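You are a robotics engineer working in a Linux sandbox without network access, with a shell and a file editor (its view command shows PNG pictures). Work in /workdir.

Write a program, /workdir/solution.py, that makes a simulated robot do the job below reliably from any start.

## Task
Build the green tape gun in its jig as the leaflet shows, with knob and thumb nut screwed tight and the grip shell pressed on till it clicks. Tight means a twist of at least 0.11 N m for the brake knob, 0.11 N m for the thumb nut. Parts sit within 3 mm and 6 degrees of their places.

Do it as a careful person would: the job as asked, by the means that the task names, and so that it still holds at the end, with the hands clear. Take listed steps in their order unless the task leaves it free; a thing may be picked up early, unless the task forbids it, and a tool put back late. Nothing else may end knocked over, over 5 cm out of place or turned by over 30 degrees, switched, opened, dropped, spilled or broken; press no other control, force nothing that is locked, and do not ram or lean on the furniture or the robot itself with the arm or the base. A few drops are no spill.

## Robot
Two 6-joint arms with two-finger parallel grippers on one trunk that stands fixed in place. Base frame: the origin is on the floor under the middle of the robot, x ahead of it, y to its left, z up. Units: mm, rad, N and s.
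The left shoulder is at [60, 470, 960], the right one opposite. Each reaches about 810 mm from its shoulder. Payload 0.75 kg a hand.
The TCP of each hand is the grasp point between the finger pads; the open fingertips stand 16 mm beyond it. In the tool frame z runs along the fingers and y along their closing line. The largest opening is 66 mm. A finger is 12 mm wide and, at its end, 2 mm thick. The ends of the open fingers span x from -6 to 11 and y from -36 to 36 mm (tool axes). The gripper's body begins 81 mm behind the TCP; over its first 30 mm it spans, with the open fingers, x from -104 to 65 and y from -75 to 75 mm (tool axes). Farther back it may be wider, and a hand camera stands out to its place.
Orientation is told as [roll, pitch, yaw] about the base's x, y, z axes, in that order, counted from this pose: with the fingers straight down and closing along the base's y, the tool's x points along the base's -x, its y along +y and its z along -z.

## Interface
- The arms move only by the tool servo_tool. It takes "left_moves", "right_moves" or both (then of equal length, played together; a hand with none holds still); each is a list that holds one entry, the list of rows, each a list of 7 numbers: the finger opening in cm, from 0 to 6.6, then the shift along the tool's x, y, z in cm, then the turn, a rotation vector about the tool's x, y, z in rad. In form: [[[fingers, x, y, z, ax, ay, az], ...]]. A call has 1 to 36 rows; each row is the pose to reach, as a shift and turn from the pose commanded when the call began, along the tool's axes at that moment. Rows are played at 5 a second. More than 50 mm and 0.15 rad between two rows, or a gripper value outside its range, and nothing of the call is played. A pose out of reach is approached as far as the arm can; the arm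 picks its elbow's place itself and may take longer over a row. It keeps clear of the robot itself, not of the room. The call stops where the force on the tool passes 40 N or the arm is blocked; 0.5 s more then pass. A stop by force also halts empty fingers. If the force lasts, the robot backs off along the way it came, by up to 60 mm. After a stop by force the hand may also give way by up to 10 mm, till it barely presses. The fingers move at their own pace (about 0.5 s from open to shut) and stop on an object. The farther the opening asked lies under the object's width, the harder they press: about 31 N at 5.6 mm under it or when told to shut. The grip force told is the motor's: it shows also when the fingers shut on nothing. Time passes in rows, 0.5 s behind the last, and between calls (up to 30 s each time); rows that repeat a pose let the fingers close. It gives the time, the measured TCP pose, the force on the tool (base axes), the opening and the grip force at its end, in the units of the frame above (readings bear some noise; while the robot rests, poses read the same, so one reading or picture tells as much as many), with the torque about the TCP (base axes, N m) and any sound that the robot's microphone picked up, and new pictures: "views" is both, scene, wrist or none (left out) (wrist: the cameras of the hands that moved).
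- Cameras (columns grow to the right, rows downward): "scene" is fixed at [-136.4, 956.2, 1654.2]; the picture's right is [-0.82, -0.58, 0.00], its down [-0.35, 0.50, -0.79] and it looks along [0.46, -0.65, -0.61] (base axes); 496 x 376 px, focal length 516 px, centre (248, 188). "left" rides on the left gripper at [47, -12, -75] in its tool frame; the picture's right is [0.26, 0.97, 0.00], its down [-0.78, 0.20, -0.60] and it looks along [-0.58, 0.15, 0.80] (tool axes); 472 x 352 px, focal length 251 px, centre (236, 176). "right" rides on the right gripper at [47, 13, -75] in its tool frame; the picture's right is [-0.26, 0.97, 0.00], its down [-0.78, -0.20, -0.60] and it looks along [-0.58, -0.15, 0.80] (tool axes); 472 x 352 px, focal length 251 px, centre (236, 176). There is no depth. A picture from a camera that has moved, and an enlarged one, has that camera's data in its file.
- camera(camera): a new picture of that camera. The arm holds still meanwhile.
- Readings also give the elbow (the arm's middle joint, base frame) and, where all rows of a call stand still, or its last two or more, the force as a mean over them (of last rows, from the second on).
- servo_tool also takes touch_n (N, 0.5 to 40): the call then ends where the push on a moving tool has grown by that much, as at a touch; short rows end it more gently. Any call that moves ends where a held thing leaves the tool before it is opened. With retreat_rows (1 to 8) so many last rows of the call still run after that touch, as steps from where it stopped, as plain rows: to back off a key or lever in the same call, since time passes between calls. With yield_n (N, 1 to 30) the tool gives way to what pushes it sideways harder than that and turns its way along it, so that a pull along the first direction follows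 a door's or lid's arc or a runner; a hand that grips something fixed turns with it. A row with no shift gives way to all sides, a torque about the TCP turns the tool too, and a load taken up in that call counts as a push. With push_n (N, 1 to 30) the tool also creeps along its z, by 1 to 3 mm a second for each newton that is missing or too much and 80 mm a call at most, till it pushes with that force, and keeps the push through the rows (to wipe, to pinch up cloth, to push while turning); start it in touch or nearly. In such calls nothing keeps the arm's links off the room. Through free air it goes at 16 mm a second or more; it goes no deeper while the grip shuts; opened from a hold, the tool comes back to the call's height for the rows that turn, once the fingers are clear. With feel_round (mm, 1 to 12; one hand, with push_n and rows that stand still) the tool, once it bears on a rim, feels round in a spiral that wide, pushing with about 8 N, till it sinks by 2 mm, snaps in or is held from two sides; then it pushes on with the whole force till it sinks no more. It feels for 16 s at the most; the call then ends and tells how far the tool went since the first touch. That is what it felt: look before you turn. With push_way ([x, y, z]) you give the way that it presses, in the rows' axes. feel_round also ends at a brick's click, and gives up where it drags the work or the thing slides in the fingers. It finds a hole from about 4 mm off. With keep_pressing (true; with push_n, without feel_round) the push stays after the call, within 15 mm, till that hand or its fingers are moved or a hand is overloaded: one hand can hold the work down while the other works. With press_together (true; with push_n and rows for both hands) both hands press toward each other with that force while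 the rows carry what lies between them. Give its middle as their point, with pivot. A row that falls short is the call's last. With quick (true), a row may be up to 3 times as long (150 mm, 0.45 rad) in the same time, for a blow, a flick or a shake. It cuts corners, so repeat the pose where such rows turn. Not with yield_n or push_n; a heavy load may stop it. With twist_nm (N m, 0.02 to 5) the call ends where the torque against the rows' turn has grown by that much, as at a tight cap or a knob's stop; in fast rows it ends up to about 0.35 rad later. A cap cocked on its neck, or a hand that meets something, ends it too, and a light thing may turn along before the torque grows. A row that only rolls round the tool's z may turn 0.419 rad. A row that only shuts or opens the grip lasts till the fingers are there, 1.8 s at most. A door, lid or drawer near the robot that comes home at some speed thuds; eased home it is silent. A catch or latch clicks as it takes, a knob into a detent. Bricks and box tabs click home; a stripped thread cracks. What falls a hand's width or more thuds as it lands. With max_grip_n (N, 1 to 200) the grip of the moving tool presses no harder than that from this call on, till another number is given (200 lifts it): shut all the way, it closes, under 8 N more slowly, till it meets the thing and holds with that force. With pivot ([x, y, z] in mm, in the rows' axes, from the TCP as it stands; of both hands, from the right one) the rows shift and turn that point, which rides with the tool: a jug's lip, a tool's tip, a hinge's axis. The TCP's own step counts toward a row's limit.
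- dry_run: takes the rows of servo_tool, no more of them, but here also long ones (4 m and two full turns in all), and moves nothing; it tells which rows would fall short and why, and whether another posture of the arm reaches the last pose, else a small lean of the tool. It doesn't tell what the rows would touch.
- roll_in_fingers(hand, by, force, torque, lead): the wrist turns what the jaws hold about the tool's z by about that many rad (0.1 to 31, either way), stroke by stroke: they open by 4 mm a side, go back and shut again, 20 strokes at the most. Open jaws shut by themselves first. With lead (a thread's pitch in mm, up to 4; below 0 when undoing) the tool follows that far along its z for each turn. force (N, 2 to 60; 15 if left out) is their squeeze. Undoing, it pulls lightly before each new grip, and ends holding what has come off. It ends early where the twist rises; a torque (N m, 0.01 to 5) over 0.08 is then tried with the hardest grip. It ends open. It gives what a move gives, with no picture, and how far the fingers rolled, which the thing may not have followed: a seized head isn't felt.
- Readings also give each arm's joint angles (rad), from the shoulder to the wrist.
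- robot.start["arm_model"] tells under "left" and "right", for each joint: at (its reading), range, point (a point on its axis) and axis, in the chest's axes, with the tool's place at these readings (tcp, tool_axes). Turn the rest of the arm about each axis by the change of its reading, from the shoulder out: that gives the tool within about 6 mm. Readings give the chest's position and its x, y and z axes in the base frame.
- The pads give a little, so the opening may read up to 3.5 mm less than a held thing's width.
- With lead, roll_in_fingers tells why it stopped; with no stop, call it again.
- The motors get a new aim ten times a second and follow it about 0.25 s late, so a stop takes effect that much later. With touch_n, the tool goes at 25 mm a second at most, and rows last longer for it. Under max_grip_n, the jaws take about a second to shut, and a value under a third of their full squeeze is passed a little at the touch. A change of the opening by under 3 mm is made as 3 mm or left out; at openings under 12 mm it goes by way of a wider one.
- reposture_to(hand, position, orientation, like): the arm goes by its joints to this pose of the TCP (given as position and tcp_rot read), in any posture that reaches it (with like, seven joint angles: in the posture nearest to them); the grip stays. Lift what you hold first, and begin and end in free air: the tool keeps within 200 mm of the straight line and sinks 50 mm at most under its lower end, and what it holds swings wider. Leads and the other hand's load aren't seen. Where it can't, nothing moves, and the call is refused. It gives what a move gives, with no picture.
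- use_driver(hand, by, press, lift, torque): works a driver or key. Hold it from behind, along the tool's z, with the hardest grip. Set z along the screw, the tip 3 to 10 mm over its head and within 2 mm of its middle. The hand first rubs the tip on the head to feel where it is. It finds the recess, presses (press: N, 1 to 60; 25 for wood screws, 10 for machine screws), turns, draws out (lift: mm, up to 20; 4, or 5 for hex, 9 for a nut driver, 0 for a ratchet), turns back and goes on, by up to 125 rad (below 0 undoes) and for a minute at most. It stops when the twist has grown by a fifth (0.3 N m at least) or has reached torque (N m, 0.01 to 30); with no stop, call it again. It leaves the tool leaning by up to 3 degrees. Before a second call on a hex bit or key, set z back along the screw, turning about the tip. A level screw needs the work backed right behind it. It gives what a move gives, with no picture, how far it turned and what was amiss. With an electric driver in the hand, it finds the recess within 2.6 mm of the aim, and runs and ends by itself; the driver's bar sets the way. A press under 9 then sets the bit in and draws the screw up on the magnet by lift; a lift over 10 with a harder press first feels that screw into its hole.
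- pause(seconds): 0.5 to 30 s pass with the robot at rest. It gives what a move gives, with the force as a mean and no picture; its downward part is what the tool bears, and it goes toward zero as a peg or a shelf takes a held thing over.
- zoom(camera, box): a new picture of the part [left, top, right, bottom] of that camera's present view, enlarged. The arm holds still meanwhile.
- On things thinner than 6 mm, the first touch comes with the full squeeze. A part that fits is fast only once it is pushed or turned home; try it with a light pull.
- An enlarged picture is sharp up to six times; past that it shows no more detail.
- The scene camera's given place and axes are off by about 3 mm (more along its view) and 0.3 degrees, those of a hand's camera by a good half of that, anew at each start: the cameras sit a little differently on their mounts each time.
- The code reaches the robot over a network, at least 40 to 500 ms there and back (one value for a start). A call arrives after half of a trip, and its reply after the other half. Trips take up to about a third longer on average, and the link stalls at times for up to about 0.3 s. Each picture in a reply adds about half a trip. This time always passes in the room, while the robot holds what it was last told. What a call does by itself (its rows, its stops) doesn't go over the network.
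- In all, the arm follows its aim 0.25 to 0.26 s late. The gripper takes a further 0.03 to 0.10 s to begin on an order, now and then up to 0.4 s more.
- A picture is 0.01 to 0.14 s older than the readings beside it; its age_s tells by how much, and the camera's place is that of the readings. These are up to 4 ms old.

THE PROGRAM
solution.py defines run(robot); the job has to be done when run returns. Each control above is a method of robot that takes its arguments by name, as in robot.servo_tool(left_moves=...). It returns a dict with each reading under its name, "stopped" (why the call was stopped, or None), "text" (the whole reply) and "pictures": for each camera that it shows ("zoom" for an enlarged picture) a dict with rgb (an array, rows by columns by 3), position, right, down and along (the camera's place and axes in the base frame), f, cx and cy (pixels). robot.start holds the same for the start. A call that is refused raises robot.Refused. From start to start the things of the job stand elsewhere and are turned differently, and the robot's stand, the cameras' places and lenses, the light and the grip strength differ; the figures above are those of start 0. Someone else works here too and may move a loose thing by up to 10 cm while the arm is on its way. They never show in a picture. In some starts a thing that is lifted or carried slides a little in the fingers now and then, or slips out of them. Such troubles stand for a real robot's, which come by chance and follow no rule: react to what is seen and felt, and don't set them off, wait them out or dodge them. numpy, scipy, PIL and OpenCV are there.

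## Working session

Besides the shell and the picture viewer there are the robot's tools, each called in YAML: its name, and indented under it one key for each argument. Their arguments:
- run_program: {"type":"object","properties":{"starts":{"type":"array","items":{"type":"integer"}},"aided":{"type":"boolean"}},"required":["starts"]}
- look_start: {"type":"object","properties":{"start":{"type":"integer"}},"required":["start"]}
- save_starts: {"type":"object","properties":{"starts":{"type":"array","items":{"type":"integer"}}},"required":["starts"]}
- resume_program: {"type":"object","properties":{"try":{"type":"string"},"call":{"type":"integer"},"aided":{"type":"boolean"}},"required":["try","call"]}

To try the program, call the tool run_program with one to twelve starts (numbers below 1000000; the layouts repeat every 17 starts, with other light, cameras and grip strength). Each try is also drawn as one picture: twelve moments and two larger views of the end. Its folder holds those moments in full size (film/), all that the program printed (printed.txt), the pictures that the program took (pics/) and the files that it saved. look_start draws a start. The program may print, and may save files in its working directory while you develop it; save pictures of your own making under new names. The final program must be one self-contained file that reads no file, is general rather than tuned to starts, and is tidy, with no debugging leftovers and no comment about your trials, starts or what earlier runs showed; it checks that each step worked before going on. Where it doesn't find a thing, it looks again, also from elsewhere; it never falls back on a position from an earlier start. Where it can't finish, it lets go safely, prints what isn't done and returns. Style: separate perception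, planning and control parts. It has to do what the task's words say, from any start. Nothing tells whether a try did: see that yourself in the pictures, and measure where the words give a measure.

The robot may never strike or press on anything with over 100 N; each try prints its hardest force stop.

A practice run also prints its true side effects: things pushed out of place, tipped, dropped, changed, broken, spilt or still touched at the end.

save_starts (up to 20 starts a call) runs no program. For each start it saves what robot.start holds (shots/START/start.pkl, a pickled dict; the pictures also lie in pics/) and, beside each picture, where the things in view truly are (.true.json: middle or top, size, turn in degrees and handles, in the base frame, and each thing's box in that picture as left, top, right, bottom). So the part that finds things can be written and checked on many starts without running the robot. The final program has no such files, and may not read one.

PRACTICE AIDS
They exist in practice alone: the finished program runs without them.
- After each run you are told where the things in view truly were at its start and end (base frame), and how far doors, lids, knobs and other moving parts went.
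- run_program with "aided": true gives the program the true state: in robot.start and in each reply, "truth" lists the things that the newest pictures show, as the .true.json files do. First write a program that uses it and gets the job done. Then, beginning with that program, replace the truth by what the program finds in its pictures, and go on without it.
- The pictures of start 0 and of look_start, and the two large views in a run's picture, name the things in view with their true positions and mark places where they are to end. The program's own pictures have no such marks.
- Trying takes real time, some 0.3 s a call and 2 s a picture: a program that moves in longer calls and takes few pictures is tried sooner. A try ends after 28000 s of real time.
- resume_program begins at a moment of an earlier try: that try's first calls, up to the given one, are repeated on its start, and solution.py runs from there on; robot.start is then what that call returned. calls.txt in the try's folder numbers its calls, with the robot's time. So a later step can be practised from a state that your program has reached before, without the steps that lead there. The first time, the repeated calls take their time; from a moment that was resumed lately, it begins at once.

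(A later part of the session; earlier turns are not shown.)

View /workdir/runs/038_start109/film.png

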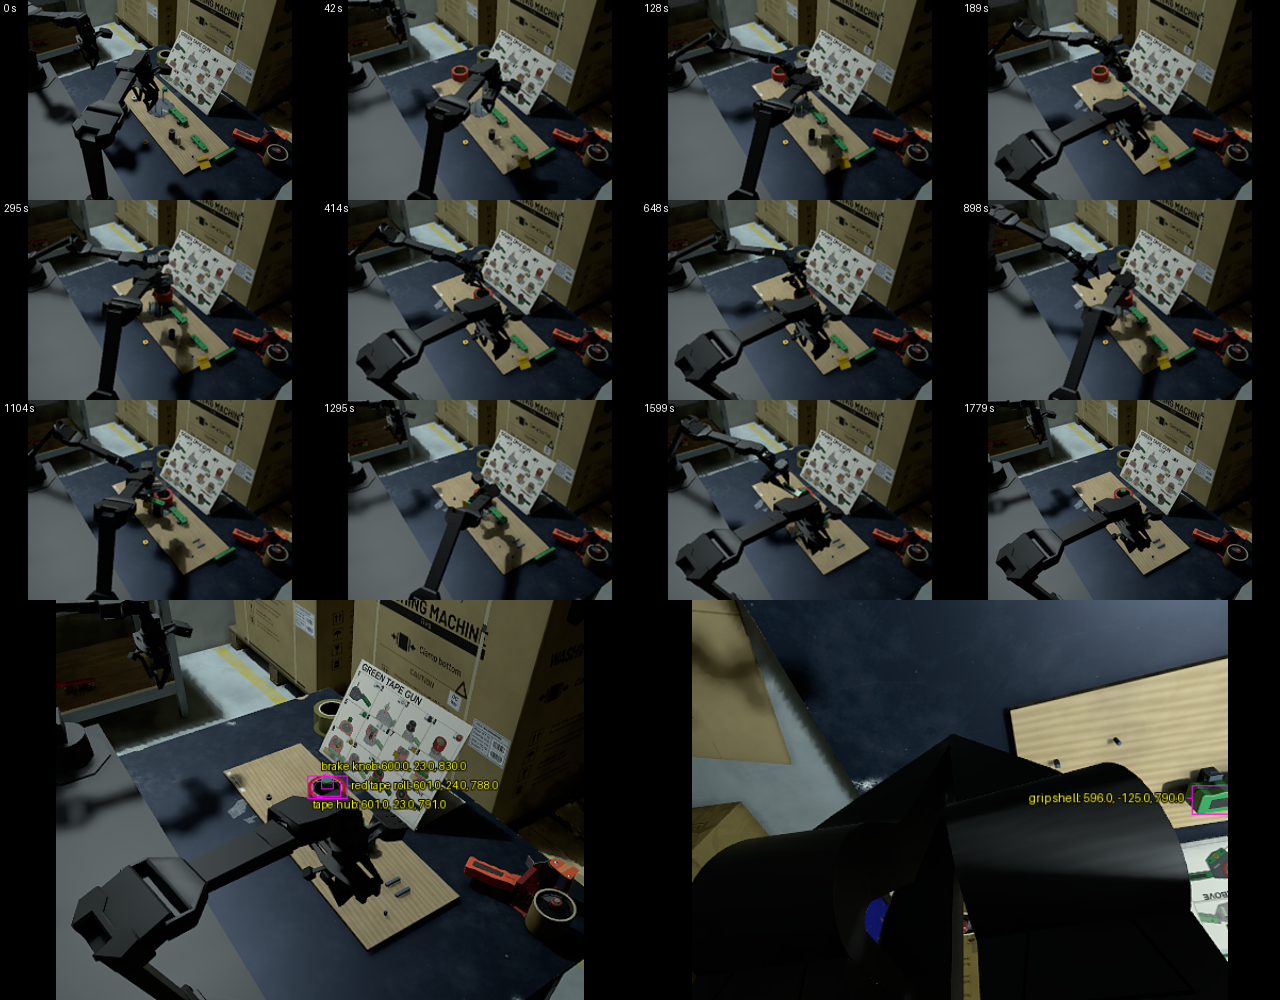

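```bash
cd /workdir; cat odd.py; grep -n "guide\|wiper" runs/038_start105/trace.txt | cut -c1-170 | head -90
```

```text
#!/usr/bin/env python3
"""anomalies in the traces of a run: odd.py 022 [level]"""
import sys,glob,re,numpy as np
lvl=float(sys.argv[2]) if len(sys.argv)>2 else 1
num=lambda s:[float(x) for x in re.findall(r'-?\d+\.?\d*',s)]
for f in sorted(glob.glob(f'/workdir/runs/{sys.argv[1]}*/trace.txt')):
    print('#####',f.split('/')[-2]); times=[]; t=0
    for l in open(f):
        l=re.sub(r'\s+',' ',l.strip()).replace('[ ','[').replace('tilt','t'); show=False
        m=re.match(r'\[(\d+) (\d+)s\] (.*)',l)
        if l.startswith('=='): times.append(f"{l.split()[2][:3]}{t}/{l.split()[4]}"); continue
        if not m: show='heard: snap' not in l; l=l[:120]
        else:
            t=int(m[2]); b=m[3]
            v=re.match(r'\w+ \w+ v\d+ sup (\S+) sc (\S+) \[(.*?)\] t (\d+) (\(\[(.*?)\], (-?\d+))?',b)
            if v:
                show=float(v[1])<0.66-0.06*lvl
                if v[6]: show|=np.linalg.norm(np.subtract(num(v[3]),num(v[6])))>1.6+1.2*lvl
            elif b.startswith('at grasp'): show=np.linalg.norm(num(b.split('[')[1]))>2+lvl
            elif b.startswith('shut'): w=num(b); show=abs(w[0]-w[1])>2
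            elif b.startswith('move'): show=not b.endswith('seat')
            elif b.startswith('lower'): show=num(b)[0]>=9
            elif b.startswith('unregistered'): show=True
        if show: print(l[:135])
    print(' '.join(times),t)
9:[28 52s] found guide [166.9 151.   -6.1]
124:== checkpoint guide call 264 cpu 88
126:[269 702s] seen guide v24 sup 0.49 sc -0.1 [163.5 151.8  -0.7] tilt 90  n2
128:[274 711s] seen guide v25 sup 0.81 sc 0.6 [138.6  62.7  -3. ] tilt 90  n4
130:[278 739s] seen guide v26 sup 0.63 sc 1.9 [161.2  57.7  11.6] tilt 69  n2
132:[283 746s] seen guide v27 sup 0.53 sc 0.2 [146.2  85.6  -4.6] tilt 90  n4
134:[287 773s] seen guide v28 sup 0.75 sc 3.0 [134.9  88.4  24.4] tilt 49  n2
135:[290 788s] seen guide v29 sup 0.75 sc 2.3 [175.9 102.7  -5.6] tilt 90  n2
137:[293 810s] seen guide v30 sup 0.00 sc 0.0 [185.4 106.7 -11. ] tilt 90  n2
139:[298 817s] seen guide v31 sup 0.00 sc 0.0 [216.7 132.3   3. ] tilt 90  n4
140:!! guide: not where it was
141:[326 880s] found guide [157.  157.1   3.3]
143:[329 896s] seen guide v32 sup 0.54 sc -0.3 [172.5 154.1  11.8] tilt 75  n2
145:[335 906s] seen guide v33 sup 0.50 sc 0.8 [168.2 151.4  17.8] tilt 75  n4
146:!! guide: not where it was
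147:[364 981s] found guide [-123.8 -325.1   -3.7]
148:[367 1016s] seen guide v34 sup 0.00 sc -inf [-123.3 -324.3   -4.4] tilt 90  n2
152:[374 1027s] seen guide v35 sup 0.37 sc -1.5 [-112.8 -343.5   12.1] tilt 90  n4
153:!! guide: not where it was
154:[403 1096s] found guide [165.3 152.8  -4.2]
156:[406 1110s] seen guide v36 sup 0.58 sc 1.8 [159.2 182.3   4. ] tilt 90  n2
158:[411 1119s] seen guide v37 sup 0.48 sc -0.1 [165.5 171.3  -4.9] tilt 90  n4
159:!! guide: not where it was
160:[439 1182s] found guide [  92.7 -344.6   -4.4]
161:[442 1217s] seen guide v38 sup 0.00 sc -inf [  89.4 -344.9   -4.8] tilt 90  n2
163:[444 1217s] seen guide v39 sup 0.28 sc -2.4 [  83.5 -334.4   -0.9] tilt 89  n2
164:!! guide: not where it was
165:[471 1286s] found guide [-123.6 -324.6   -4.7]
166:[474 1321s] seen guide v40 sup 0.51 sc 0.3 [-123.4 -324.6   -2.6] tilt 89  n2
168:[477 1328s] nudged guide [array([36. ,  0.2,  0. ])] False [-134.9 -301.1   -0.9] [0.7 0.2 2.2]
169:[484 1336s] seen guide v41 sup 0.53 sc -0.1 [-123.7 -324.4   -2.2] tilt 90  n2
170:[489 1344s] seen guide v42 sup 0.31 sc -2.1 [-124.9 -314.4    4. ] tilt 90  n4
171:!! guide: not where it was
172:[517 1410s] found guide [-123.8 -249.7   -3.8]
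173:[520 1446s] seen guide v43 sup 0.49 sc 0.4 [-132.8 -240.9    7.7] tilt 90  n2
174:[525 1454s] seen guide v44 sup 0.44 sc -1.1 [-135.2 -261.8    8.6] tilt 90  n4
175:!! guide: not where it was
176:[553 1519s] found guide [167.2 141.   -6.9]
177:[556 1544s] seen guide v45 sup 0.66 sc -0.1 [168.  138.6  -9.7] tilt 90  n2
178:[562 1555s] seen guide v46 sup 0.57 sc -0.1 [168.6 138.4  -7.5] tilt 90  n4
179:!! guide: not where it was
180:[591 1631s] found guide [-123.6 -324.1   -6.6]
181:[594 1667s] seen guide v47 sup 0.58 sc 1.6 [-105.9 -342.7   -1.6] tilt 90  n2
182:[596 1667s] seen guide v48 sup 0.53 sc 1.0 [-105.8 -340.9    1.1] tilt 81  n2
183:[599 1692s] seen guide v49 sup 0.49 sc -0.2 [-104.4 -343.     1.6] tilt 81  n2
185:[604 1700s] seen guide v50 sup 0.72 sc 1.3 [ -45.  -232.6   23.1] tilt 0  n4
186:[608 1720s] seen guide v51 sup 0.66 sc 1.2 [ -59.9 -224.9   25.7] tilt 0  n2
187:[614 1731s] seen guide v52 sup 0.65 sc 3.0 [ -59.8 -224.9   26.2] tilt 0  n4
188:[620 1761s] seen guide v53 sup 0.76 sc 3.8 [ -61.8 -223.2   24. ] tilt 3  n2
189:[623 1767s] at grasp guide right [-0.2  0.3 -0.2] 1.7 0.0
190:[625 1770s] shut guide 12.8 14
191:[628 1772s] held guide v54 sup 0.78 sc 2.8 [ -59.3 -221.6   65.1] tilt 1  n2 in [11.6 -0.1 22.6] w 12.8
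192:[628 1772s] move guide right seat
193:[636 1792s] held guide v55 sup 0.66 sc 3.8 [-19.9  -8.7  91.4] tilt 1  n4 in [11.5 -0.4 23.5] w 12.8
194:[636 1792s] line up guide [3.3 3.3 0.8] 1.3
195:[642 1798s] held guide v56 sup 0.67 sc 3.8 [-15.6  -4.7  93.8] tilt 0  n4 in [12.7 -0.3 19.6] w 12.8
196:[642 1798s] line up guide [-0.7 -0.5 -1.6] 0.1
197:[645 1807s] lower guide 0 [0.5 0.7 0.9] [-0.6  0.   1.8]
198:[649 1807s] held guide v57 sup 0.66 sc 3.8 [-16.   -4.4  80.9] tilt 1  n4 in [12.8 -0.2 19.6] w 12.8
199:[650 1813s] lower guide 0 [-0.2  0.   0.3] [-3.3 -2.8  0. ]
200:[651 1814s] lower guide 0 [ 0.1 -0.   0.7] [-0.6 -0.6  2.1]
201:[652 1816s] lower guide 0 [0.3 0.2 2.2] [-1.2  0.2  1.5]
202:[653 1818s] lower guide 0 [0.2 0.  1.4] [-1.  -0.2  1.3]
203:[654 1820s] lower guide 0 [ 0.2 -0.   1. ] [-1.  -0.6  1.8]
204:[655 1821s] lower guide 0 [ 0.1 -0.1  0.6] [-0.8 -0.4  1.9]
205:[663 1827s] seen guide v58 sup 0.71 sc 3.1 [-15.6  -5.1  28.7] tilt 0  n4
224:== checkpoint wiper call 703 cpu 491
225:!! wiper: not found
226:[757 2020s] found wiper [ -25.4 -357.4    1.6]
227:[760 2030s] seen wiper v64 sup 0.83 sc 3.7 [ -24.7 -357.1    3.4] tilt 74  n2
228:[768 2044s] at grasp wiper right [ 4.7 -0.2  2.7] 3.9 1.3
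229:[770 2046s] shut wiper 51.3 51.5
230:[773 2049s] held wiper v65 sup 0.67 sc 1.8 [ -12.1 -368.9   48.2] tilt 79  n2 in [18.7  3.6 16.7] w 51.3
231:[775 2049s] held wiper v66 sup 0.68 sc 2.6 [ -13.1 -370.1   49.8] tilt 80  n2 in [18.7  3.6 16.7] w 51.3
232:[775 2049s] move wiper right hand over
233:[780 2062s] offered wiper v67 sup 0.38 sc -1.0 [-48.6 -71.3 187.4] tilt 51  n2 in [4.8 4.3 3.9] w 51.3
234:[780 2062s] at grasp wiper left [  8.9 -40.1 -28. ]
235:[785 2070s] held wiper v68 sup 0.65 sc 1.6 [-46.7 -64.8 192.7] tilt 50  n2 in [4.8 4.3 3.9] w 51.3
236:!! wiper: the other hand could not take it over
237:[785 2070s] move wiper right hand over
238:[791 2094s] offered wiper v69 sup 0.59 sc 0.9 [-36.5  57.5 179.7] tilt 157  n2 in [7.1 5.8 1.4] w 51.3
239:[805 2123s] at grasp wiper left [-5.5 -5.4 -3. ]
240:[807 2125s] shut wiper 14.8 13.8
242:[813 2129s] held wiper v70 sup 0.00 sc -inf [-50.9  50.7 199.2] tilt 149  n4 in [18.7  3.6 38.3] w 14.8
244:[819 2143s] held wiper v71 sup 0.48 sc -0.9 [-29.6  72.6 173.2] tilt 117  n4 in [18.7  3.6 38.3] w 14.8
245:[820 2152s] move wiper left set down
246:[826 2166s] held wiper v72 sup 0.42 sc -2.7 [-54.5 235.3  59.9] tilt 170  n4 in [18.7  3.6 38.3] w 13.0
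247:[832 2178s] held wiper v73 sup 0.00 sc -inf [-54.  228.3  80.1] tilt 150  n4 in [18.7  3.6 38.3] w 13.0
248:[841 2200s] seen wiper v74 sup 0.37 sc -3.0 [-52.1 229.1  26.5] tilt 1  n2
249:[846 2208s] seen wiper v75 sup 0.41 sc -1.7 [-52.6 229.6  24.2] tilt 1  n4
```

```bash
cd /workdir; cat src/35_search.py; ls runs/038_start105 | head -30; ls runs/038_start105/pics | head -40
```

```text
# ======================================================================
# Perception: finding the board and the parts
# ======================================================================

TABLE_TOP = -BOARD[2]
PLAN_STEP = 4.0
PLAN_X, PLAN_Y = np.arange(-300, 400, PLAN_STEP), np.arange(-600, 600, PLAN_STEP)
ALIKE = [("green",), ("red",), ("yellow", "brass", "paper"), ("black", "rubber"), ("white", "felt", "paper", "card")]


def thinned(indices, count):
    return indices[np.linspace(0, len(indices) - 1, min(count, len(indices))).astype(int)]


def plan_view(shot, image, z, xs=PLAN_X, ys=PLAN_Y):
    """The image laid out on a level plane; what the shot does not see is zero."""
    view = inverse(shot.camera.pose)
    rows, columns = apply(view, grid(xs, [0], [z])), np.outer(ys, view[:3, 1])
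    ahead = rows[:, 2:] + columns[:, 2] > 20
    values = shot.sweep(image, columns, rows)
    values[~ahead] = 0
    return values


def plan_cells(points):
    """Columns and rows of points in a plan view, as OpenCV wants them."""
    return np.round((points[..., 1::-1] - [PLAN_Y[0], PLAN_X[0]]) / PLAN_STEP).astype(np.int32)


def plan_vote(shots, images, z):
    """The mean of the images over the shots that see each cell, shrunk where few do."""
    seen = sum(plan_view(shot, shot.free, z).astype(np.float32) for shot in shots)
    return sum(plan_view(shot, image, z) for shot, image in zip(shots, images)) / (seen + 1)


def disc(diameter):
    return cv2.getStructuringElement(cv2.MORPH_ELLIPSE, (2 * int(diameter / 2) + 1,) * 2)


def find_leaflet(shots):
    """The leaflet's stand as a wedge rising from its front edge; None if there is none."""
    bright = [np.float32((s.tints()[..., 0] > -0.75) & (np.abs(s.tints()[..., 2] + 0.18) < 0.1)) * s.free for s in shots]
    paper = np.uint8(plan_vote(shots, bright, TABLE_TOP) > 0.3)
    paper[PLAN_X < BOARD[0] / 2] = 0
    paper = cv2.morphologyEx(cv2.morphologyEx(paper, cv2.MORPH_CLOSE, np.ones((1, 9))), cv2.MORPH_OPEN, np.ones((1, 21)))
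    _, labels, stats, _ = cv2.connectedComponentsWithStats(paper)
    if len(stats) < 2 or stats[1:, cv2.CC_STAT_AREA].max() * PLAN_STEP ** 2 < 8000:
        return None
    paper = labels == 1 + stats[1:, cv2.CC_STAT_AREA].argmax()
    front = np.c_[PLAN_X[paper.argmax(0)] - PLAN_STEP / 2, PLAN_Y][paper.any(0)]
    near = front[:, 0] < np.median(front[:, 0]) + 25
    for tolerance in (20, 10, 8):
        line = np.polyfit(front[near, 1], front[near, 0], 1)
        near = np.abs(np.polyval(line, front[:, 1]) - front[:, 0]) < tolerance
    low, high = front[near, 1].min() - 3, front[near, 1].max() + 3
    section = np.array([[0, 0], [230, 0], [230, 290]])
    pose = rigid(rot_z(-np.degrees(np.arctan(line[0]))) @ rot_x(90), [np.polyval(line, high), high, TABLE_TOP])
    return Placed(pose, None, Mesh([prism(section, 0, high - low, "paper", False)]), "leaflet")


def find_clutter(shots, bodies):
    """Plan of other things that stand beside the board, known by their warm colours."""
    images = []
    for shot in shots:
        tints = shot.tints()
        warm = np.float32((tints[..., 0] > -1.75) & ((tints[..., 2] > -0.06) | (tints[..., 1] > 0.1))) * shot.free
        for body in bodies:
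            corners = apply(shot.relative(body), body.mesh.corners)
            if corners[:, 2].min() > 20:
                cv2.fillConvexPoly(warm, cv2.convexHull(np.int32(shot.project(corners))), 0)
        images.append(warm)
    clutter = np.uint8(np.maximum(plan_vote(shots, images, 0), plan_vote(shots, images, 20)) > 0.48)
    return cv2.morphologyEx(clutter, cv2.MORPH_OPEN, disc(5))


def find_board(shots):
    """The board's rough pose, from its wood and the frame's green handle; None if not seen."""
    step, half = 6.0, 66
    xs, ys = np.arange(-640, 640, step), np.arange(-760, 760, step)
    view = np.zeros((len(xs), len(ys), 2), np.float32)
    for shot in shots:
        view[..., 0] += plan_view(shot, np.sign(shot.colour_odds("wood")), 0, xs, ys)
        view[..., 1] += plan_view(shot, np.maximum(shot.colour_odds("green"), 0), HANDLE[2, 3], xs, ys)
    best = (0.0, None)
    for yaw in np.arange(0, 360, 3.0):
        pattern = np.zeros((2 * half + 1, 2 * half + 1, 2), np.float32)
        for outline, weights in ((rectangle(BOARD[0] + 50, BOARD[1] + 50), (-1, 0)), (rectangle(*BOARD[:2]), (1, 0)),
                                 (frame_solids()[0].rings[0, :, :2], (-2, 0)),
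                                 (apply(HANDLE, level(rectangle(130, 50), 0))[:, :2], (0, 3))):
            corners = outline @ rot_z(yaw)[:2, :2].T / step + half
            cv2.fillPoly(pattern, [np.round(corners[:, ::-1]).astype(np.int32)], weights)
        scores = cv2.matchTemplate(view, pattern, cv2.TM_CCORR)
        i, j = np.unravel_index(scores.argmax(), scores.shape)
        if scores[i, j] > best[0]:
            best = (scores[i, j], rigid(rot_z(yaw), [xs[i + half], ys[j + half], 0]))
    return best[1] if best[0] * step ** 2 > 0.3 * BOARD[0] * BOARD[1] else None


def edge_evidence(shot, mesh, turn, centres, blur=1.6):
    """Length of matching edges (mm) for the turned mesh with its centre at each place."""
    view = inverse(shot.camera.pose)
    centres, turn = apply(view, centres), view[:3, :3] @ turn
    middle = centres.mean(0)
    facing = mesh.edges_facing(mesh.centre - middle @ turn)
    if not len(facing):
        return np.zeros(len(centres))
    ids = thinned(facing, 100)
    points = (mesh.points[ids] - mesh.centre) @ turn.T
    normals = shot.edge_normals(points + middle, mesh.tangents[ids] @ turn.T)[1]
    values = shot.sweep(shot.edge_field(blur), points, centres)
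    return values.reshape(len(centres), -1) @ np.float32(normals).ravel() * len(facing) * mesh.spacing / len(ids)


def colour_evidence(shot, part, turn, centres):
    """Area of matching colour, over the part's radius so that it weighs like edges do."""
    view = inverse(shot.camera.pose)
    centres, turn = apply(view, centres), view[:3, :3] @ turn
    shares = -part.patch_normals @ (unit(centres.mean(0)) @ turn)
    facing = np.flatnonzero(shares > 0.1)
    if not len(facing):
        return np.zeros(len(centres))
    ids = thinned(facing, 60)
    odds = shot.sweep(shot.colour_odds(part.colour), (part.patches[ids] - part.mesh.centre) @ turn.T, centres)
    return odds @ shares[ids] * part.patch_area * len(facing) / len(ids) / part.mesh.radius


def resting_turns(part):
    """Rotations in which a part may lie: on any face, level or propped up."""
    if part.round:
        ups = [rot_y(-tilt)[:, 2] for tilt in np.arange(0, 91 if len(part.twins) > 1 else 181, 15)]
    else:
        broad = np.eye(3)[np.ptp(part.mesh.corners, axis=0).argmin()]
        ups = [rotation_between(UP, broad) @ rot_z(turn) @ rot_y(tilt) @ UP
               for tilt, step in ((16, 60), (31, 45)) for turn in range(0, 360, step)]
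        for up in np.r_[np.eye(3), -np.eye(3)]:
            if not any(np.allclose(twin[:3, :3] @ up, other) for twin in part.twins for other in ups):
                ups.append(up)
    step = min(30.0, np.degrees(12.0 / part.mesh.radius))
    return [rot_z(yaw) @ rotation_between(up, UP) for up in ups
            for yaw in ([0] if part.round and abs(up[2]) > 0.99 else np.arange(0, 360, step))]


def best_views(shots, point, count):
    """Near shots that see the point, from directions as different as can be."""
    left = [s for s in shots if s.inside(s.pixels(point), 8) and apply(inverse(s.camera.pose), point)[2] > 40]
    chosen = []
    while left and len(chosen) < count:
        def worth(shot):
            sight = shot.camera.pose[:3, 3] - point
            apart = min([angle_between(sight, s.camera.pose[:3, 3] - point) for s in chosen] + [25])
            around = shot.inside(shot.pixels(point + level(circle(25, sides=8), 0))).mean()
            return (5 + apart) * around ** 2 * np.sqrt(shot.f) / np.linalg.norm(sight)
        chosen.append(max(left, key=worth))
        left.remove(chosen[-1])
    return chosen


def likely_places(part, shots, others, count):
    """Places over the table where a patch of the part's colour and size shows best."""
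    explained = np.zeros((len(PLAN_X), len(PLAN_Y)), np.uint8)
    alike = [COLOUR_NAMES.index(name) for group in ALIKE if part.colour in group for name in group]
    for other in others:
        faces = np.isin(other.mesh.colours, alike) | (other.name == "leaflet")
        for corners in plan_cells(apply(other.pose, other.mesh.corners))[other.mesh.triangles[faces]]:
            cv2.fillConvexPoly(explained, corners, 1)
    explained = cv2.dilate(explained, disc(3)) > 0
    images = [np.maximum(shot.colour_odds(part.colour), -0.5) for shot in shots]
    width = np.sort(np.ptp(part.mesh.corners, axis=0))[1] / PLAN_STEP
    levels = np.arange(TABLE_TOP + 7, part.height + 10, max(10.0, part.height / 4))
    layers = []
    for z in levels:
        odds = plan_vote(shots, images, z)
        around = cv2.GaussianBlur(np.maximum(odds, 0), (0, 0), 1.2 * part.mesh.radius / PLAN_STEP)
        layers.append(cv2.GaussianBlur(np.where(explained, np.minimum(odds, -0.2), odds), (0, 0), width / 3) - 1.3 * around)
    odds, places = np.max(layers, 0), []
    odds[PLAN_X > 230] = odds[:, np.abs(PLAN_Y) > 530] = -1
    while len(places) < count and odds.max() > -0.05:
        i, j = np.unravel_index(odds.argmax(), odds.shape)
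        places.append(np.array([PLAN_X[i], PLAN_Y[j], levels[np.argmax([layer[i, j] for layer in layers])]]))
        cv2.circle(odds, (int(j), int(i)), int((part.mesh.radius + 10) / PLAN_STEP), -1.0, -1)
    return places


def appraise(part, body, shots, others):
    """How much speaks for the part being there, and the share of its edges that are found."""
    traces = [Trace(shot, body, others, 3, 150) for shot in shots]
    total = 0.0
    for shot, trace in zip(shots, traces):
        if not len(trace.ids):
            continue
        scale = np.linalg.norm(shot.relative(body)[:3, 3]) / shot.f
        low, high = trace.pixels.min(0) - 6 / scale, trace.pixels.max(0) + 6 / scale
        pixels = grid(*np.linspace(low, high, 26).T)
        _, owner, colour = cast(shot, shot.rays(pixels), [body] + shot.blockers + list(others))
        odds = shot.sample(shot.colour_odds(part.colour), pixels)
        own = (owner == 0) & (colour == COLOUR_NAMES.index(part.colour))
        beside = (owner != 0) & (colour != COLOUR_NAMES.index(part.colour))
        matching = odds[own].sum() - 0.4 * np.maximum(odds[beside], 0).sum()
        total += matching * np.prod(high - low) / len(pixels) * scale ** 2 / part.mesh.radius
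        total += 3 * (trace.support - 0.55).sum() * trace.spacing * scale
    return total, support_of(traces)


def levelled(part, pose, limit):
    """The pose laid level, if it is within so many degrees of that; else None."""
    face = np.abs(pose[2, :3]).argmax()
    lying = part.round and face != 2
    up = pose[:3, :3] @ (pose[2, :3] * [1, 1, 0] if lying else np.eye(3)[face] * pose[2, face])
    turn = rotation_between(up, UP) @ pose[:3, :3]
    return rigid(turn, apply(pose, part.mesh.centre) - turn @ part.mesh.centre) if angle_between(up, UP) < limit else None


def settle_on(part, body, shots, others, reach=6):
    """Fit a loose part; of two poses that match alike, the level one is kept."""
    fit(shots, [body], others, reach, 150)
    results = [(*appraise(part, body, shots, others), body)]
    pose = levelled(part, body.pose, 20)
    if pose is not None:
        flat = Placed(pose, certainty(4, [0.2, 0.2, 10]), part.mesh, part.name)
        fit(shots, [flat], others, 4, 150)
        score, support = appraise(part, flat, shots, others)
        results.append((score + 0.03 * abs(score), support, flat))
    score, support, body = max(results, key=lambda result: result[0])
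    return score + 0.04 * abs(score) * body.pose[2, 2] * (len(part.twins) == 1), support, body


def rank_turns(part, shots, trials, blur):
    """For each (turn, centres), the best centre; sorted by evidence, level poses favoured."""
    ranked = []
    for turn, centres in trials:
        scores = sum(colour_evidence(shot, part, turn, centres) + blur * edge_evidence(shot, part.mesh, turn, centres, blur)
                     for shot in shots)
        ranked.append((scores.max() + 0.1 * abs(scores.max()) * is_level(turn), turn, centres[scores.argmax()]))
    return sorted(ranked, key=lambda entry: -entry[0])


def is_level(turn):
    return np.abs(turn[2]).max() > 0.99


def search_near(part, shots, place, others, span, turns):
    """The best pose for a part lying within span of the place: (score, support, body)."""
    mesh = part.mesh
    steps = np.linspace(-span, span, 2 * int(span / max(4.5, mesh.radius / 10)) + 1)
    floor = grid(place[0] + steps, place[1] + steps, [TABLE_TOP, 0])
    ranked = rank_turns(part, shots[:3], [(turn, floor - UP * ((mesh.corners - mesh.centre) @ turn[2]).min())
                                          for turn in turns], 3.0)
    cube = grid(*[np.linspace(-1, 1, 5)] * 3) * [5, 5, 8]
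    ranked = rank_turns(part, shots, [(turn, centre + cube) for _, turn, centre in ranked[:4 + len(turns) // 12]], 1.6)
    bodies = [Placed(rigid(turn, centre - turn @ mesh.centre), certainty(5, 10), mesh, part.name)
              for _, turn, centre in ranked[:2]]
    return max((settle_on(part, body, shots, others) for body in bodies), key=lambda entry: entry[0])


def search_fully(part, shots, place, others, span):
    """Like search_near, in every resting turn and either way up."""
    results = [search_near(part, shots, place, others, span, resting_turns(part))]
    centre = apply(results[0][2].pose, part.mesh.centre)
    if not is_level(results[0][2].pose[:3, :3]):
        results.append(search_near(part, shots, centre, others, 14, [t for t in resting_turns(part) if is_level(t)]))
    best = max(results, key=lambda entry: entry[0])
    results += [settle_on(part, body, shots, others, 4) for body in look_alikes(part, best[2])]
    return max(results, key=lambda entry: entry[0])


def look_alikes(part, body):
    """The same body end over end, where that makes a difference."""
    middle = rigid(None, part.mesh.centre)
    turns = [] if len(part.twins) > 1 else [rot_x(180)] if part.round else [rot_x(180), rot_y(180), rot_z(180)]
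    return [Placed(body.pose @ middle @ rigid(turn) @ inverse(middle), certainty(3, 8), part.mesh, part.name)
            for turn in turns]


def find_part(part, shots, others):
    """Look for a part all over the table; None if nothing matches well."""
    level_turns = [turn for turn in resting_turns(part) if is_level(turn)]
    span, glances = 8 + 0.3 * part.mesh.radius, []
    for place in likely_places(part, shots, others, 3 if part.mesh.radius > 45 else 6):
        views = best_views(shots, place, 4)
        if views:
            score, _, body = search_near(part, views, place, others, span, level_turns)
            glances.append((score / (len(views) + 0.7), place, views))
    glances.sort(key=lambda entry: -entry[0])
    results = []
    for glance, place, views in glances[:2]:
        if not results or glance > 0.6 * results[0][0]:
            score, support, body = search_fully(part, views, place, others, span)
            results.append((score / (len(views) + 0.7), support, body))
    _, support, body = max(results, key=lambda entry: entry[0], default=(0, 0, None))
    return body if support > 0.5 else None


def fit_mount(mount, views):
    """Fit a camera's place on its hand to the fingers in (picture, opening) pairs."""
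    pairs = [(Shot(picture, mount), Placed(np.eye(4), None, Mesh(finger_solids(opening)))) for picture, opening in views]
    shifts = grid(*[np.arange(-6, 6.1, 1.0)] * 3)
    scores = sum(edge_evidence(shot, body.mesh, np.eye(3), body.mesh.centre - shifts) for shot, body in pairs)
    mount.pose = shifted(mount.pose, shifts[scores.argmax()])
    for reach in (5, 3):
        adjust([Trace(shot, body, [], reach) for shot, body in pairs], np.geomspace(reach / 2, 0.8, 5))


calls.txt
cp_cheek.pkl
cp_guide.pkl
cp_hub.pkl
cp_knob.pkl
cp_nut.pkl
cp_roll.pkl
cp_rubber.pkl
cp_shell.pkl
cp_washer.pkl
cp_wiper.pkl
film
film.png
pics
printed.txt
solution.py
trace.txt
v001.pkl
v001a_seen_washer.jpg
v001b_seen_washer.jpg
v002.pkl
v002a_held_washer.jpg
v002b_held_washer.jpg
v003.pkl
v003a_held_washer.jpg
v003b_held_washer.jpg
v003c_held_washer.jpg
v003d_held_washer.jpg
v004.pkl
v004a_held_washer.jpg
000_left.json
000_left.png
000_right.json
000_right.png
000_scene.json
000_scene.png
005_left.json
005_left.png
007_left.json
007_left.png
010_left.json
010_left.png
012_left.json
012_left.png
015_left.json
015_left.png
017_left.json
017_left.png
021_right.json
021_right.png
024_right.json
024_right.png
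026_right.json
026_right.png
029_right.json
029_right.png
031_right.json
031_right.png
034_right.json
034_right.png
038_left.json
038_left.png
039_zoom.json
039_zoom.png
048_left.json
048_left.png
049_zoom.json
049_zoom.png
055_left.json
055_left.png
```

```bash
cd /workdir; cat src/30_fit.py; cat src/37_measure.py
```

```text
# ======================================================================
# Perception: fitting models to the edges in pictures
# ======================================================================


def certainty(mm, degrees):
    """An information matrix from standard deviations along the work's axes."""
    spread = np.r_[np.broadcast_to(mm, 3), np.radians(np.broadcast_to(degrees, 3))]
    return np.diag(1.0 / spread ** 2)


# Shades of each colour against the board's wood: brightness, red over green and
# green over blue, then their spreads (hundredths of a natural logarithm).
SHADES = {
    "wood": [(-75, 0, 4, 47, 3, 8), (-20, 0, 1, 25, 3, 4), (0, 0, 0, 12, 2, 3)],
    "table": [(-114, -27, -42, 23, 4, 3), (-56, -21, -38, 23, 3, 3), (-106, -14, -29, 60, 5, 7)],
    "green": [(-96, -83, 32, 30, 25, 9), (-45, -92, 23, 15, 10, 5), (-20, -55, 12, 25, 18, 9)],
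    "red": [(-118, 89, -2, 29, 17, 9), (-117, 68, 14, 18, 12, 5), (-46, 82, -9, 20, 19, 8)],
    "yellow": [(-55, 8, 110, 35, 3, 16), (-19, 7, 90, 17, 3, 18), (10, 4, 40, 20, 3, 15)],
    "brass": [(-90, 10, 51, 52, 6, 20), (-33, 9, 62, 33, 3, 8), (38, -2, 0, 16, 4, 24)],
    "black": [(-202, -6, -25, 17, 4, 5), (-150, -2, -5, 40, 4, 10), (-99, -13, -25, 49, 3, 3)],
    "rubber": [(-144, -1, 1, 25, 3, 7), (-102, -8, -16, 39, 5, 6), (-65, -12, -25, 21, 2, 3)],
    "white": [(-41, -2, -2, 25, 3, 6), (-2, -6, -13, 15, 2, 3), (21, -9, -19, 18, 2, 4)],
    "felt": [(-65, -9, -11, 25, 3, 4), (3, -8, -15, 22, 4, 5), (21, -10, -16, 9, 2, 2)],
}
TINT_AXES = np.array([[1, 1, 1], [3, -3, 0], [0, 3, -3]], np.float32) / 3
TINT_LOW, TINT_STEP, TINT_COUNT = np.float32([-260, -140, -60]), np.float32([10, 2, 2]), (34, 141, 106)


def colour_tables():
    """For every tint, the log odds of each colour against the board and the table."""
    axes = [low + step * np.arange(count) for low, step, count in zip(TINT_LOW, TINT_STEP, TINT_COUNT)]
    density = {name: 0.0 for name in SHADES}
    for name, shades in SHADES.items():
        for shade in shades:
            bells = [np.exp(-0.5 * ((axis - mean) / spread) ** 2) / spread
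                     for axis, mean, spread in zip(axes, shade[:3], shade[3:])]
            density[name] += np.einsum("i,j,k->ijk", *bells).ravel()
    ground = 0.4 * (density["wood"] + density["table"]) + 0.02 * sum(density.values())
    return {name: np.float32(np.clip(np.log((density[name] + 1e-6) / (ground + 3e-6)), -2, 2)) for name in SHADES}


COLOUR_ODDS = colour_tables()


class Placed:
    """A camera or a body: its pose, and what was believed of it beforehand."""

    def __init__(self, pose, prior=None, mesh=None, name=""):
        self.pose = pose.copy()
        self.expected = pose.copy()
        self.prior = prior
        self.mesh = mesh
        self.name = name
        self.spread = None
        self.play = None


class Shot:
    """One picture, with the camera it was taken by."""

    def __init__(self, picture, camera):
        self.height, self.width = picture["rgb"].shape[:2]
        self.f = picture["f"]
        self.middle = np.array([picture["cx"], picture["cy"]]) - 0.5
        self.camera = camera
        self.enlarged = False
        self.log = np.log(picture["rgb"].astype(np.float32) + 18.0)
        self.free = np.ones((self.height, self.width), np.uint8)
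        self.blockers = []
        self.fields = {}
        self.wood = None

    def cover(self, solids):
        """Leave out the pixels behind solids given in the camera's frame."""
        for solid in solids:
            for band in zip(solid.rings, solid.rings[1:]):
                outline = cv2.convexHull(np.round(self.project(np.concatenate(band))).astype(np.int32))
                cv2.fillConvexPoly(self.free, outline, 0)
        size = 2 * int(1.5 + self.f / 200) + 1
        self.free = cv2.erode(self.free, np.ones((size, size), np.uint8))

    def project(self, points):
        """Pixels of points given in the camera's frame."""
        return self.f * points[..., :2] / np.maximum(points[..., 2:], 1.0) + self.middle

    def pixels(self, points):
        """Pixels of points given in the work's frame."""
        return self.project(apply(inverse(self.camera.pose), points))

    def rays(self, pixels):
        pixels = np.asarray(pixels, float)
        return np.concatenate([(pixels - self.middle) / self.f, np.ones(pixels.shape[:-1] + (1,))], -1)

    def inside(self, pixels, margin=3):
        bounded = np.clip(pixels, margin, np.array([self.width, self.height]) - 1 - margin)
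        whole = np.round(bounded).astype(int)
        return (bounded == pixels).all(-1) & (self.free[whole[..., 1], whole[..., 0]] > 0)

    def edge_field(self, blur):
        """How surely an edge runs through each pixel, with its direction doubled."""
        if blur not in self.fields:
            smooth = cv2.GaussianBlur(self.log, (0, 0), 0.9)
            gx, gy = cv2.Sobel(smooth, -1, 1, 0) / 8, cv2.Sobel(smooth, -1, 0, 1) / 8
            xx, yy, xy = (gx * gx).sum(2), (gy * gy).sum(2), (gx * gy).sum(2)
            field = np.dstack([xx - yy, 2 * xy]) * (self.free / (xx + yy + 0.002))[..., None]
            self.fields[blur] = cv2.GaussianBlur(field, (0, 0), blur)
        return self.fields[blur]

    def wood_tint(self, where=True):
        """The tint of the wood in this picture, or None if little of it shows."""
        tints = cv2.blur(self.log, (3, 3)) @ TINT_AXES.T
        woody = (np.abs(tints - [5.0, 0.05, 0.25]) < [0.6, 0.09, 0.11]).all(2) & (self.free > 0) & where
        return np.percentile(tints[woody], [60, 50, 50], axis=0).diagonal() if woody.sum() > 1500 else None

    def tints(self):
        if "tints" not in self.fields:
            self.fields["tints"] = cv2.GaussianBlur(self.log, (0, 0), 0.8) @ TINT_AXES.T - np.float32(self.wood)
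        return self.fields["tints"]

    def colour_odds(self, colour):
        """For each pixel, the log odds of that colour against the background."""
        if colour not in self.fields:
            cells = np.round((100 * self.tints() - TINT_LOW) / TINT_STEP).astype(int)
            cells = np.ravel_multi_index(np.moveaxis(cells, -1, 0), TINT_COUNT, mode="clip")
            self.fields[colour] = COLOUR_ODDS[colour][cells] * self.free
        return self.fields[colour]

    def sweep(self, image, points, centres):
        """The image's values at the points, shifted by each of the centres (camera's frame)."""
        x, y, z = np.float32(centres).T[:, :, None] + np.float32(points).T[:, None]
        z = np.float32(self.f) / np.maximum(z, 1)
        return cv2.remap(image, x * z + np.float32(self.middle[0]), y * z + np.float32(self.middle[1]), cv2.INTER_LINEAR)

    def edge_normals(self, points, tangents):
        """Pixels and doubled normals of edge points given in the camera's frame."""
        pixels = self.project(points)
        dx, dy = np.moveaxis(unit(self.project(points + 0.1 * tangents) - pixels), -1, 0)
        return pixels, np.stack([dy * dy - dx * dx, -2 * dx * dy], -1)

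    def relative(self, body):
        return inverse(self.camera.pose) @ body.pose

    def sample(self, image, pixels, border=cv2.BORDER_CONSTANT):
        places = pixels.reshape(len(pixels), -1, 2).astype(np.float32)
        values = cv2.remap(image, places, None, cv2.INTER_LINEAR, borderMode=border)
        return values.reshape(pixels.shape[:-1] + image.shape[2:])


def cast(shot, rays, bodies):
    """Depth, body and colour of the first surface along each ray."""
    depth = np.full(len(rays), np.inf)
    owner = np.full(len(rays), -1)
    colour = np.zeros(len(rays), int)
    directions = unit(rays)
    for number, body in enumerate(bodies):
        pose, mesh = shot.relative(body), body.mesh
        centre = apply(pose, mesh.centre)
        near = np.flatnonzero(centre @ centre - np.maximum(directions @ centre, 0) ** 2 < mesh.radius ** 2)
        if not len(near):
            continue
        a, b, c = apply(pose, mesh.corners)[mesh.triangles].transpose(1, 0, 2)
        walls = np.array([np.cross(b, a), np.cross(c, b), np.cross(a, c)])
        volume = (walls[0] * c).sum(1)
        facing = np.flatnonzero(volume > 0)
        walls = walls[:, facing]
        some = rays[near].astype(np.float32)
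        hit = some @ walls[0].T.astype(np.float32) >= 0
        hit &= some @ walls[1].T.astype(np.float32) >= 0
        hit &= some @ walls[2].T.astype(np.float32) >= 0
        ray, face = np.nonzero(hit)
        reach = volume[facing][face] / np.maximum((rays[near][ray] * walls.sum(0)[face]).sum(1), 1e-9)
        order = np.argsort(-reach)
        ray, face, reach = near[ray[order]], facing[face[order]], reach[order]
        nearer = reach < depth[ray]
        ray = ray[nearer]
        depth[ray], owner[ray], colour[ray] = reach[nearer], number, mesh.colours[face[nearer]]
    return depth, owner, colour


def visible_edges(shot, body, others, spacing=5.0, limit=450):
    """Indices of the body's edge points that show in the shot, and their spacing in pixels."""
    pose, mesh = shot.relative(body), body.mesh
    ids = mesh.edges_facing(inverse(pose)[:3, 3])
    points = apply(pose, mesh.points[ids])
    pixels = shot.project(points)
    keep = shot.inside(pixels) & (points[:, 2] > 20)
    ids, points, pixels = ids[keep], points[keep], pixels[keep]
    while True:
        cells = (pixels // spacing).astype(int) @ [1, 1000]
        kept = np.unique(cells, return_index=True)[1]
        if len(kept) <= 2 * limit:
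            break
        spacing *= 1.3
    ids, points = ids[kept], points[kept]
    depth = cast(shot, points / points[:, 2:], [body] + shot.blockers + [b for b in others if b is not body])[0]
    return ids[depth > points[:, 2] - 1.2], spacing


class Trace:
    """The picture's edges found beside a body's projected edge points."""

    PEAKS = 4

    def __init__(self, shot, body, others, reach, limit=450):
        self.shot, self.body = shot, body
        self.ids, self.spacing = visible_edges(shot, body, others, limit=limit)
        self.points = body.mesh.points[self.ids]
        self.support = np.zeros(len(self.ids))
        if not len(self.ids):
            return
        pose = shot.relative(body)
        self.pixels = shot.project(apply(pose, self.points))
        along = unit(shot.project(apply(pose, self.points + 0.1 * body.mesh.tangents[self.ids])) - self.pixels)
        self.across = along[:, ::-1] * [1, -1]
        steps = np.arange(-int(reach) - 3, int(reach) + 4)
        line = self.pixels[:, None] + steps[:, None] * self.across[:, None]
        band = line[:, :, None] + np.array([-2.0, -1.0, 0.0, 1.0, 2.0])[:, None] * along[:, None, None]
        profile = shot.sample(shot.log, band, cv2.BORDER_REPLICATE).mean(2)
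        slope = gaussian_filter1d(profile, 1.0, axis=1, order=1)
        grey = slope.mean(2)
        strength = np.sqrt(grey ** 2 + 2.0 * ((slope - grey[..., None]) ** 2).sum(2))
        left, mid, right = strength[:, :-2], strength[:, 1:-1], strength[:, 2:]
        peak = (mid > left) & (mid >= right) & shot.inside(line[:, 1:-1], 1)
        offset = steps[1:-1] + 0.5 * (left - right) / np.minimum(left - 2 * mid + right, -1e-9)
        weight = peak * mid ** 2 / (mid ** 2 + 0.035 ** 2)
        rank = np.argsort(-weight * np.exp(-0.5 * (steps[1:-1] / reach) ** 2), axis=1)[:, :self.PEAKS]
        self.weights = np.take_along_axis(weight, rank, 1)
        self.offsets = np.clip(np.take_along_axis(offset, rank, 1), -reach - 3, reach + 3)
        self.equations(1.0)

    def equations(self, blur):
        """Weighted residuals (pixels) and their gradients by the body's place."""
        shot = self.shot
        world = apply(self.body.pose, self.points)
        local = apply(inverse(shot.camera.pose), world)
        moved = ((shot.project(local) - self.pixels) * self.across).sum(1)
        misses = self.offsets - moved[:, None]
        odds = self.weights * np.exp(-0.5 * (misses / blur) ** 2)
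        total = odds.sum(1)
        self.support = total / (total + 0.15)
        residual = (odds * misses).sum(1) / (total + 1e-12)
        depth = np.maximum(local[:, 2:], 1.0)
        slope = np.c_[self.across, -(self.across * local[:, :2]).sum(1, keepdims=True) / depth] * shot.f / depth
        return world, slope @ shot.camera.pose[:3, :3].T, residual, self.support


def adjust(traces, blurs):
    """Move every camera and body that has a prior so that the edges agree."""
    traces = [t for t in traces if len(t.ids)]
    free = list({id(n): n for t in traces for n in (t.body, t.shot.camera) if n.prior is not None}.values())
    slots = {id(n): slice(6 * i, 6 * i + 6) for i, n in enumerate(free)}
    for blur in blurs:
        normal, pull = np.zeros((6 * len(free),) * 2), np.zeros(6 * len(free))
        for node in free:
            normal[slots[id(node)], slots[id(node)]] = node.prior
            pull[slots[id(node)]] = node.prior @ difference(node.expected, node.pose)
        for trace in traces:
            world, slope, residual, weight = trace.equations(blur)
            rows = np.zeros((len(world), len(pull)))
            for node, sign in ((trace.body, 1), (trace.shot.camera, -1)):
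                if id(node) in slots:
                    rows[:, slots[id(node)]] = sign * np.c_[slope, np.cross(world - node.pose[:3, 3], slope)]
            weighted = rows * (weight / (2.0 + blur ** 2))[:, None]
            normal += weighted.T @ rows
            pull += weighted.T @ residual
        if not free:
            return
        step = np.linalg.solve(normal, pull)
        for node in free:
            node.pose = nudged(node.pose, step[slots[id(node)]])
    for node in free:
        node.spread = np.linalg.inv(normal)[slots[id(node)], slots[id(node)]]


def fit(shots, bodies, others=(), reach=10.0, limit=450):
    """Fit from coarse to fine; returns the last traces."""
    everything = list(bodies) + [b for b in others if b not in bodies]
    while True:
        traces = [Trace(s, b, everything, reach, limit) for s in shots for b in bodies]
        last = reach <= 3.0
        adjust(traces, np.geomspace(reach / 2, 0.8 if last else reach / 4.5, 5))
        if last:
            return traces
        reach = max(reach / 2, 3.0)


def edges_in_view(shot, bodies, limit):
    """Points on the bodies' visible edges and their directions, in the camera's frame."""
    points, tangents = [], []
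    for body in bodies:
        ids, pose = visible_edges(shot, body, bodies, limit=limit)[0], shot.relative(body)
        points.append(apply(pose, body.mesh.points[ids]))
        tangents.append(body.mesh.tangents[ids] @ pose[:3, :3].T)
    return np.concatenate(points), np.concatenate(tangents)


def swing_camera(shot, bodies, degrees):
    """Turn a roughly known camera to where most of the bodies' edges match."""
    points, tangents = edges_in_view(shot, bodies, 200)
    if len(points) < 20:
        return
    middle = unit(unit(points).mean(0))
    across = unit(np.cross([0, 1, 0], middle))
    axes = np.array([across, np.cross(middle, across), middle])
    for span, step, blur in ((degrees, 0.8, 2.5), (0.8, 0.27, 1.0)):
        steps = np.arange(-span, span + 0.01, step)
        turns = Rotation.from_rotvec(grid(steps, steps, steps[::2]) @ axes, degrees=True).as_matrix()
        turns = turns.astype(np.float32)
        normals = shot.edge_normals(points, tangents)[1]
        pixels = shot.project(points.astype(np.float32) @ turns.transpose(0, 2, 1))
        turn = turns[(shot.sample(shot.edge_field(blur), pixels) * normals).sum((1, 2)).argmax()]
        points, tangents = points @ turn.T, tangents @ turn.T
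        shot.camera.pose = shot.camera.pose @ rigid(rotation(-rotation_vector(turn)))


def likely_cameras(shot, bodies, count):
    """Distinct poses, within the doubt about the camera, from which the bodies' edges match best."""
    pose = shot.camera.pose
    points, tangents = edges_in_view(shot, bodies, 120)
    if len(points) < 70:
        return []
    pixels, normals = shot.edge_normals(points, tangents)
    axes = 1.5 * np.linalg.cholesky(np.linalg.inv(shot.camera.prior) + np.linalg.inv(certainty(2, 0.5))).T
    slopes = np.float32([100 * (shot.project(apply(inverse(nudged(pose, axis / 100)) @ pose, points)) - pixels) for axis in axes])
    draws = np.random.default_rng(0).standard_normal((12000, 6), np.float32)

    def scores(some, blur):
        moved = np.float32(pixels) + np.tensordot(some.reshape(-1, 6), slopes, 1)
        return shot.sample(shot.edge_field(blur), moved).reshape(*some.shape[:-1], -1) @ np.float32(normals).ravel()

    best = draws[np.argsort(-scores(draws, 4.0))[:24]]
    for size, blur in ((0.3, 2.5), (0.12, 1.3)):
        near = best[:, None] + size * draws[:250]
        found = scores(near, blur)
        best = near[np.arange(len(near)), found.argmax(1)][np.argsort(-found.max(1))]
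    distinct = []
    for draw in best:
        if all(np.abs(np.tensordot(draw - other, slopes, 1)).mean() > 2 for other in distinct):
            distinct.append(draw)
    return [nudged(pose, draw @ axes) for draw in distinct[:count]]


def support_of(traces):
    """The share of the traced edge points that found an edge; zero if there are hardly any."""
    support = np.concatenate([trace.support for trace in traces])
    return support.mean() if len(support) > 8 else 0.0
# ======================================================================
# Perception: measuring a part from close by
# ======================================================================

Match = namedtuple("Match", "pose support score eye")


def is_sure(match):
    return match.support > 0.5 and match.score > 0


def is_possible(part, pose):
    """Whether the part would be neither under the floor nor inside the frame's handle, which looks like the shell."""
    x, y, z = apply(inverse(HANDLE) @ pose, part.mesh.centre)
    return headroom(apply(pose, part.mesh.corners)).min() > -9 and not (abs(x) < 56 and abs(y) < 16 and z < 0)


def refit(part, pose, shots, others, spread, reach=14):
    """The part's pose near the given one; the cameras give within their play so that their views can agree."""
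    body = Placed(pose, spread, part.mesh, part.name)
    cameras = [shot.camera for shot in shots if not shot.enlarged]
    for camera in cameras:
        camera.expected, camera.prior = camera.pose, camera.play if len(cameras) > 1 else None
    fit([shot for shot in shots if not shot.enlarged], [body], others, reach, 200)
    traces = fit(shots, [body], others, 5, 300)
    score, eye = appraise(part, body, shots, others)[0], cameras[0].pose
    for camera in cameras:
        camera.pose, camera.prior = camera.expected, None
    if not is_possible(part, body.pose):
        return Match(body.pose, 0.0, -np.inf, eye)
    supports = [support_of([trace for trace in traces if trace.shot.camera is camera]) for camera in cameras]
    return Match(body.pose, min(filter(None, supports), default=0.0), score / part.mesh.radius / len(shots), eye)


def best_match(matches):
    return max(matches, key=lambda match: match.score)


def either_way(part, match, shots, others):
    """The match, unless the part end over end fits clearly better."""
    rivals = [refit(part, body.pose, shots, others, certainty(2.5, 3), 8) for body in look_alikes(part, Placed(match.pose))]
    return best_match([match] + [rival for rival in rivals if rival.score > max(1.08 * match.score, match.score) + 0.1])


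def measure_lying(part, pose, shots, others):
    """A part that should lie at the pose, though it may be the other way up or have been moved."""
    match = either_way(part, refit(part, pose, shots, others, certainty(2.5, 3)), shots, others)
    centre = apply(pose, part.mesh.centre)
    if match.support < 0.72:
        match = best_match([match, match_near(part, pose, centre, shots, others)])
    if match.support < 0.72 or np.linalg.norm(apply(match.pose, part.mesh.centre) - centre) > 10:
        for place in likely_places(part, shots, others, 2):
            if 15 < np.linalg.norm((place - centre)[:2]) < 130:
                rival = match_near(part, pose, place, shots, others)
                match = rival if rival.support > 0.66 and rival.score > max(1.25 * match.score, 0) else match
    pose = levelled(part, match.pose, 8)
    flat = match if pose is None else refit(part, pose, shots, others, certainty(2.5, [0.4, 0.4, 3]), 6)
    return flat if flat.support > match.support - 0.04 else match


def match_near(part, pose, place, shots, others):
    """The best match round a place; where the part's ends look alike, it is taken to be turned as in the pose."""
    body = search_fully(part, shots, place, others, 18)[2]
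    body = min([body] + look_alikes(part, body), key=lambda body: gap(nearest_equivalent(part, body.pose, pose), pose)[1])
    return either_way(part, refit(part, body.pose, shots, others, certainty(2.5, 3), 6), shots, others)


def measure_held(part, hand, held, width, shots, others):
    """A held part, which may have slid along the fingers or swung between them."""
    matches = [refit(part, hand @ held, shots, others, certainty(2.5, 6))]
    if matches[0].support < 0.72:
        pinch = rigid(None, FINGERTIP - 5 * UP)
        slides = grid(np.arange(-16, 17, 2), [0], np.arange(-12, 21, 2)) @ hand[:3, :3].T
        poses = [hand @ pinch @ rigid(rot_y(swing)) @ inverse(pinch) @ start
                 for start in (held, squared(part, held)) for swing in range(-90, 91, 6)]
        ranked = rank_turns(part, shots, [(pose[:3, :3], apply(pose, part.mesh.centre) + slides) for pose in poses], 2.0)
        matches += [refit(part, rigid(turn, centre - turn @ part.mesh.centre), shots, others, certainty(2.5, 6), 8)
                    for _, turn, centre in ranked[:3]]
    match = best_match(matches)
    if match.support < 0.6:
        match = either_way(part, match, shots, others)
    return match if is_pinched(part, inverse(hand) @ match.pose, width) else match._replace(support=0.0, score=-np.inf)


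def is_pinched(part, held, width):
    """Whether both pads would be near the part's surface."""
    pads = [FINGERTIP + grid([0], [side * width / 2], [0, -6, -12, -18]) for side in (1, -1)]
    return all(cKDTree(apply(held, part.mesh.cloud)).query(pad)[0].min() < 7 for pad in pads)


def squared(part, held):
    """The held part turned about the pinch until its nearest faces lie flat on the pads."""
    closing = held[1, :3]
    faces = [UP, unit(closing * [1, 1, 0])] if part.round else np.eye(3)
    face = max(faces, key=lambda face: abs(face @ closing))
    pinch = rigid(None, FINGERTIP - 5 * UP)
    turn = rotation_between(held[:3, :3] @ face * np.sign(face @ closing), [0, 1, 0])
    return pinch @ rigid(turn) @ inverse(pinch) @ held


def measure_offered(part, pose, shots, others):
    """A part in the other hand, whose place is known to some millimetres only."""
    shifts = grid(*[np.arange(-9, 9.1, 1.5)] * 3)
    centre = apply(pose, part.mesh.centre)
    shift = rank_turns(part, shots, [(pose[:3, :3], centre + shifts)], 2.0)[0][2] - centre
    match = best_match(refit(part, shifted(pose, offset), shots, others, certainty(3, 3), 10) for offset in (np.zeros(3), shift))
    return match if match.support > 0.6 else either_way(part, match, shots, others)


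def measure_seated(part, seat, shots, others):
    """A part that should be on its post, at whatever height."""
    heights = np.outer(np.arange(-2, ENTRY[part.name] - part.seat[2, 3] + 2), UP)
    centre = apply(seat, part.mesh.centre)
    rise = rank_turns(part, shots, [(seat[:3, :3], centre + heights)], 1.6)[0][2] - centre
    return best_match(refit(part, shifted(seat, offset), shots, others, certainty([0.7, 0.7, 3], 2), 6)
                      for offset in (np.zeros(3), rise))
```

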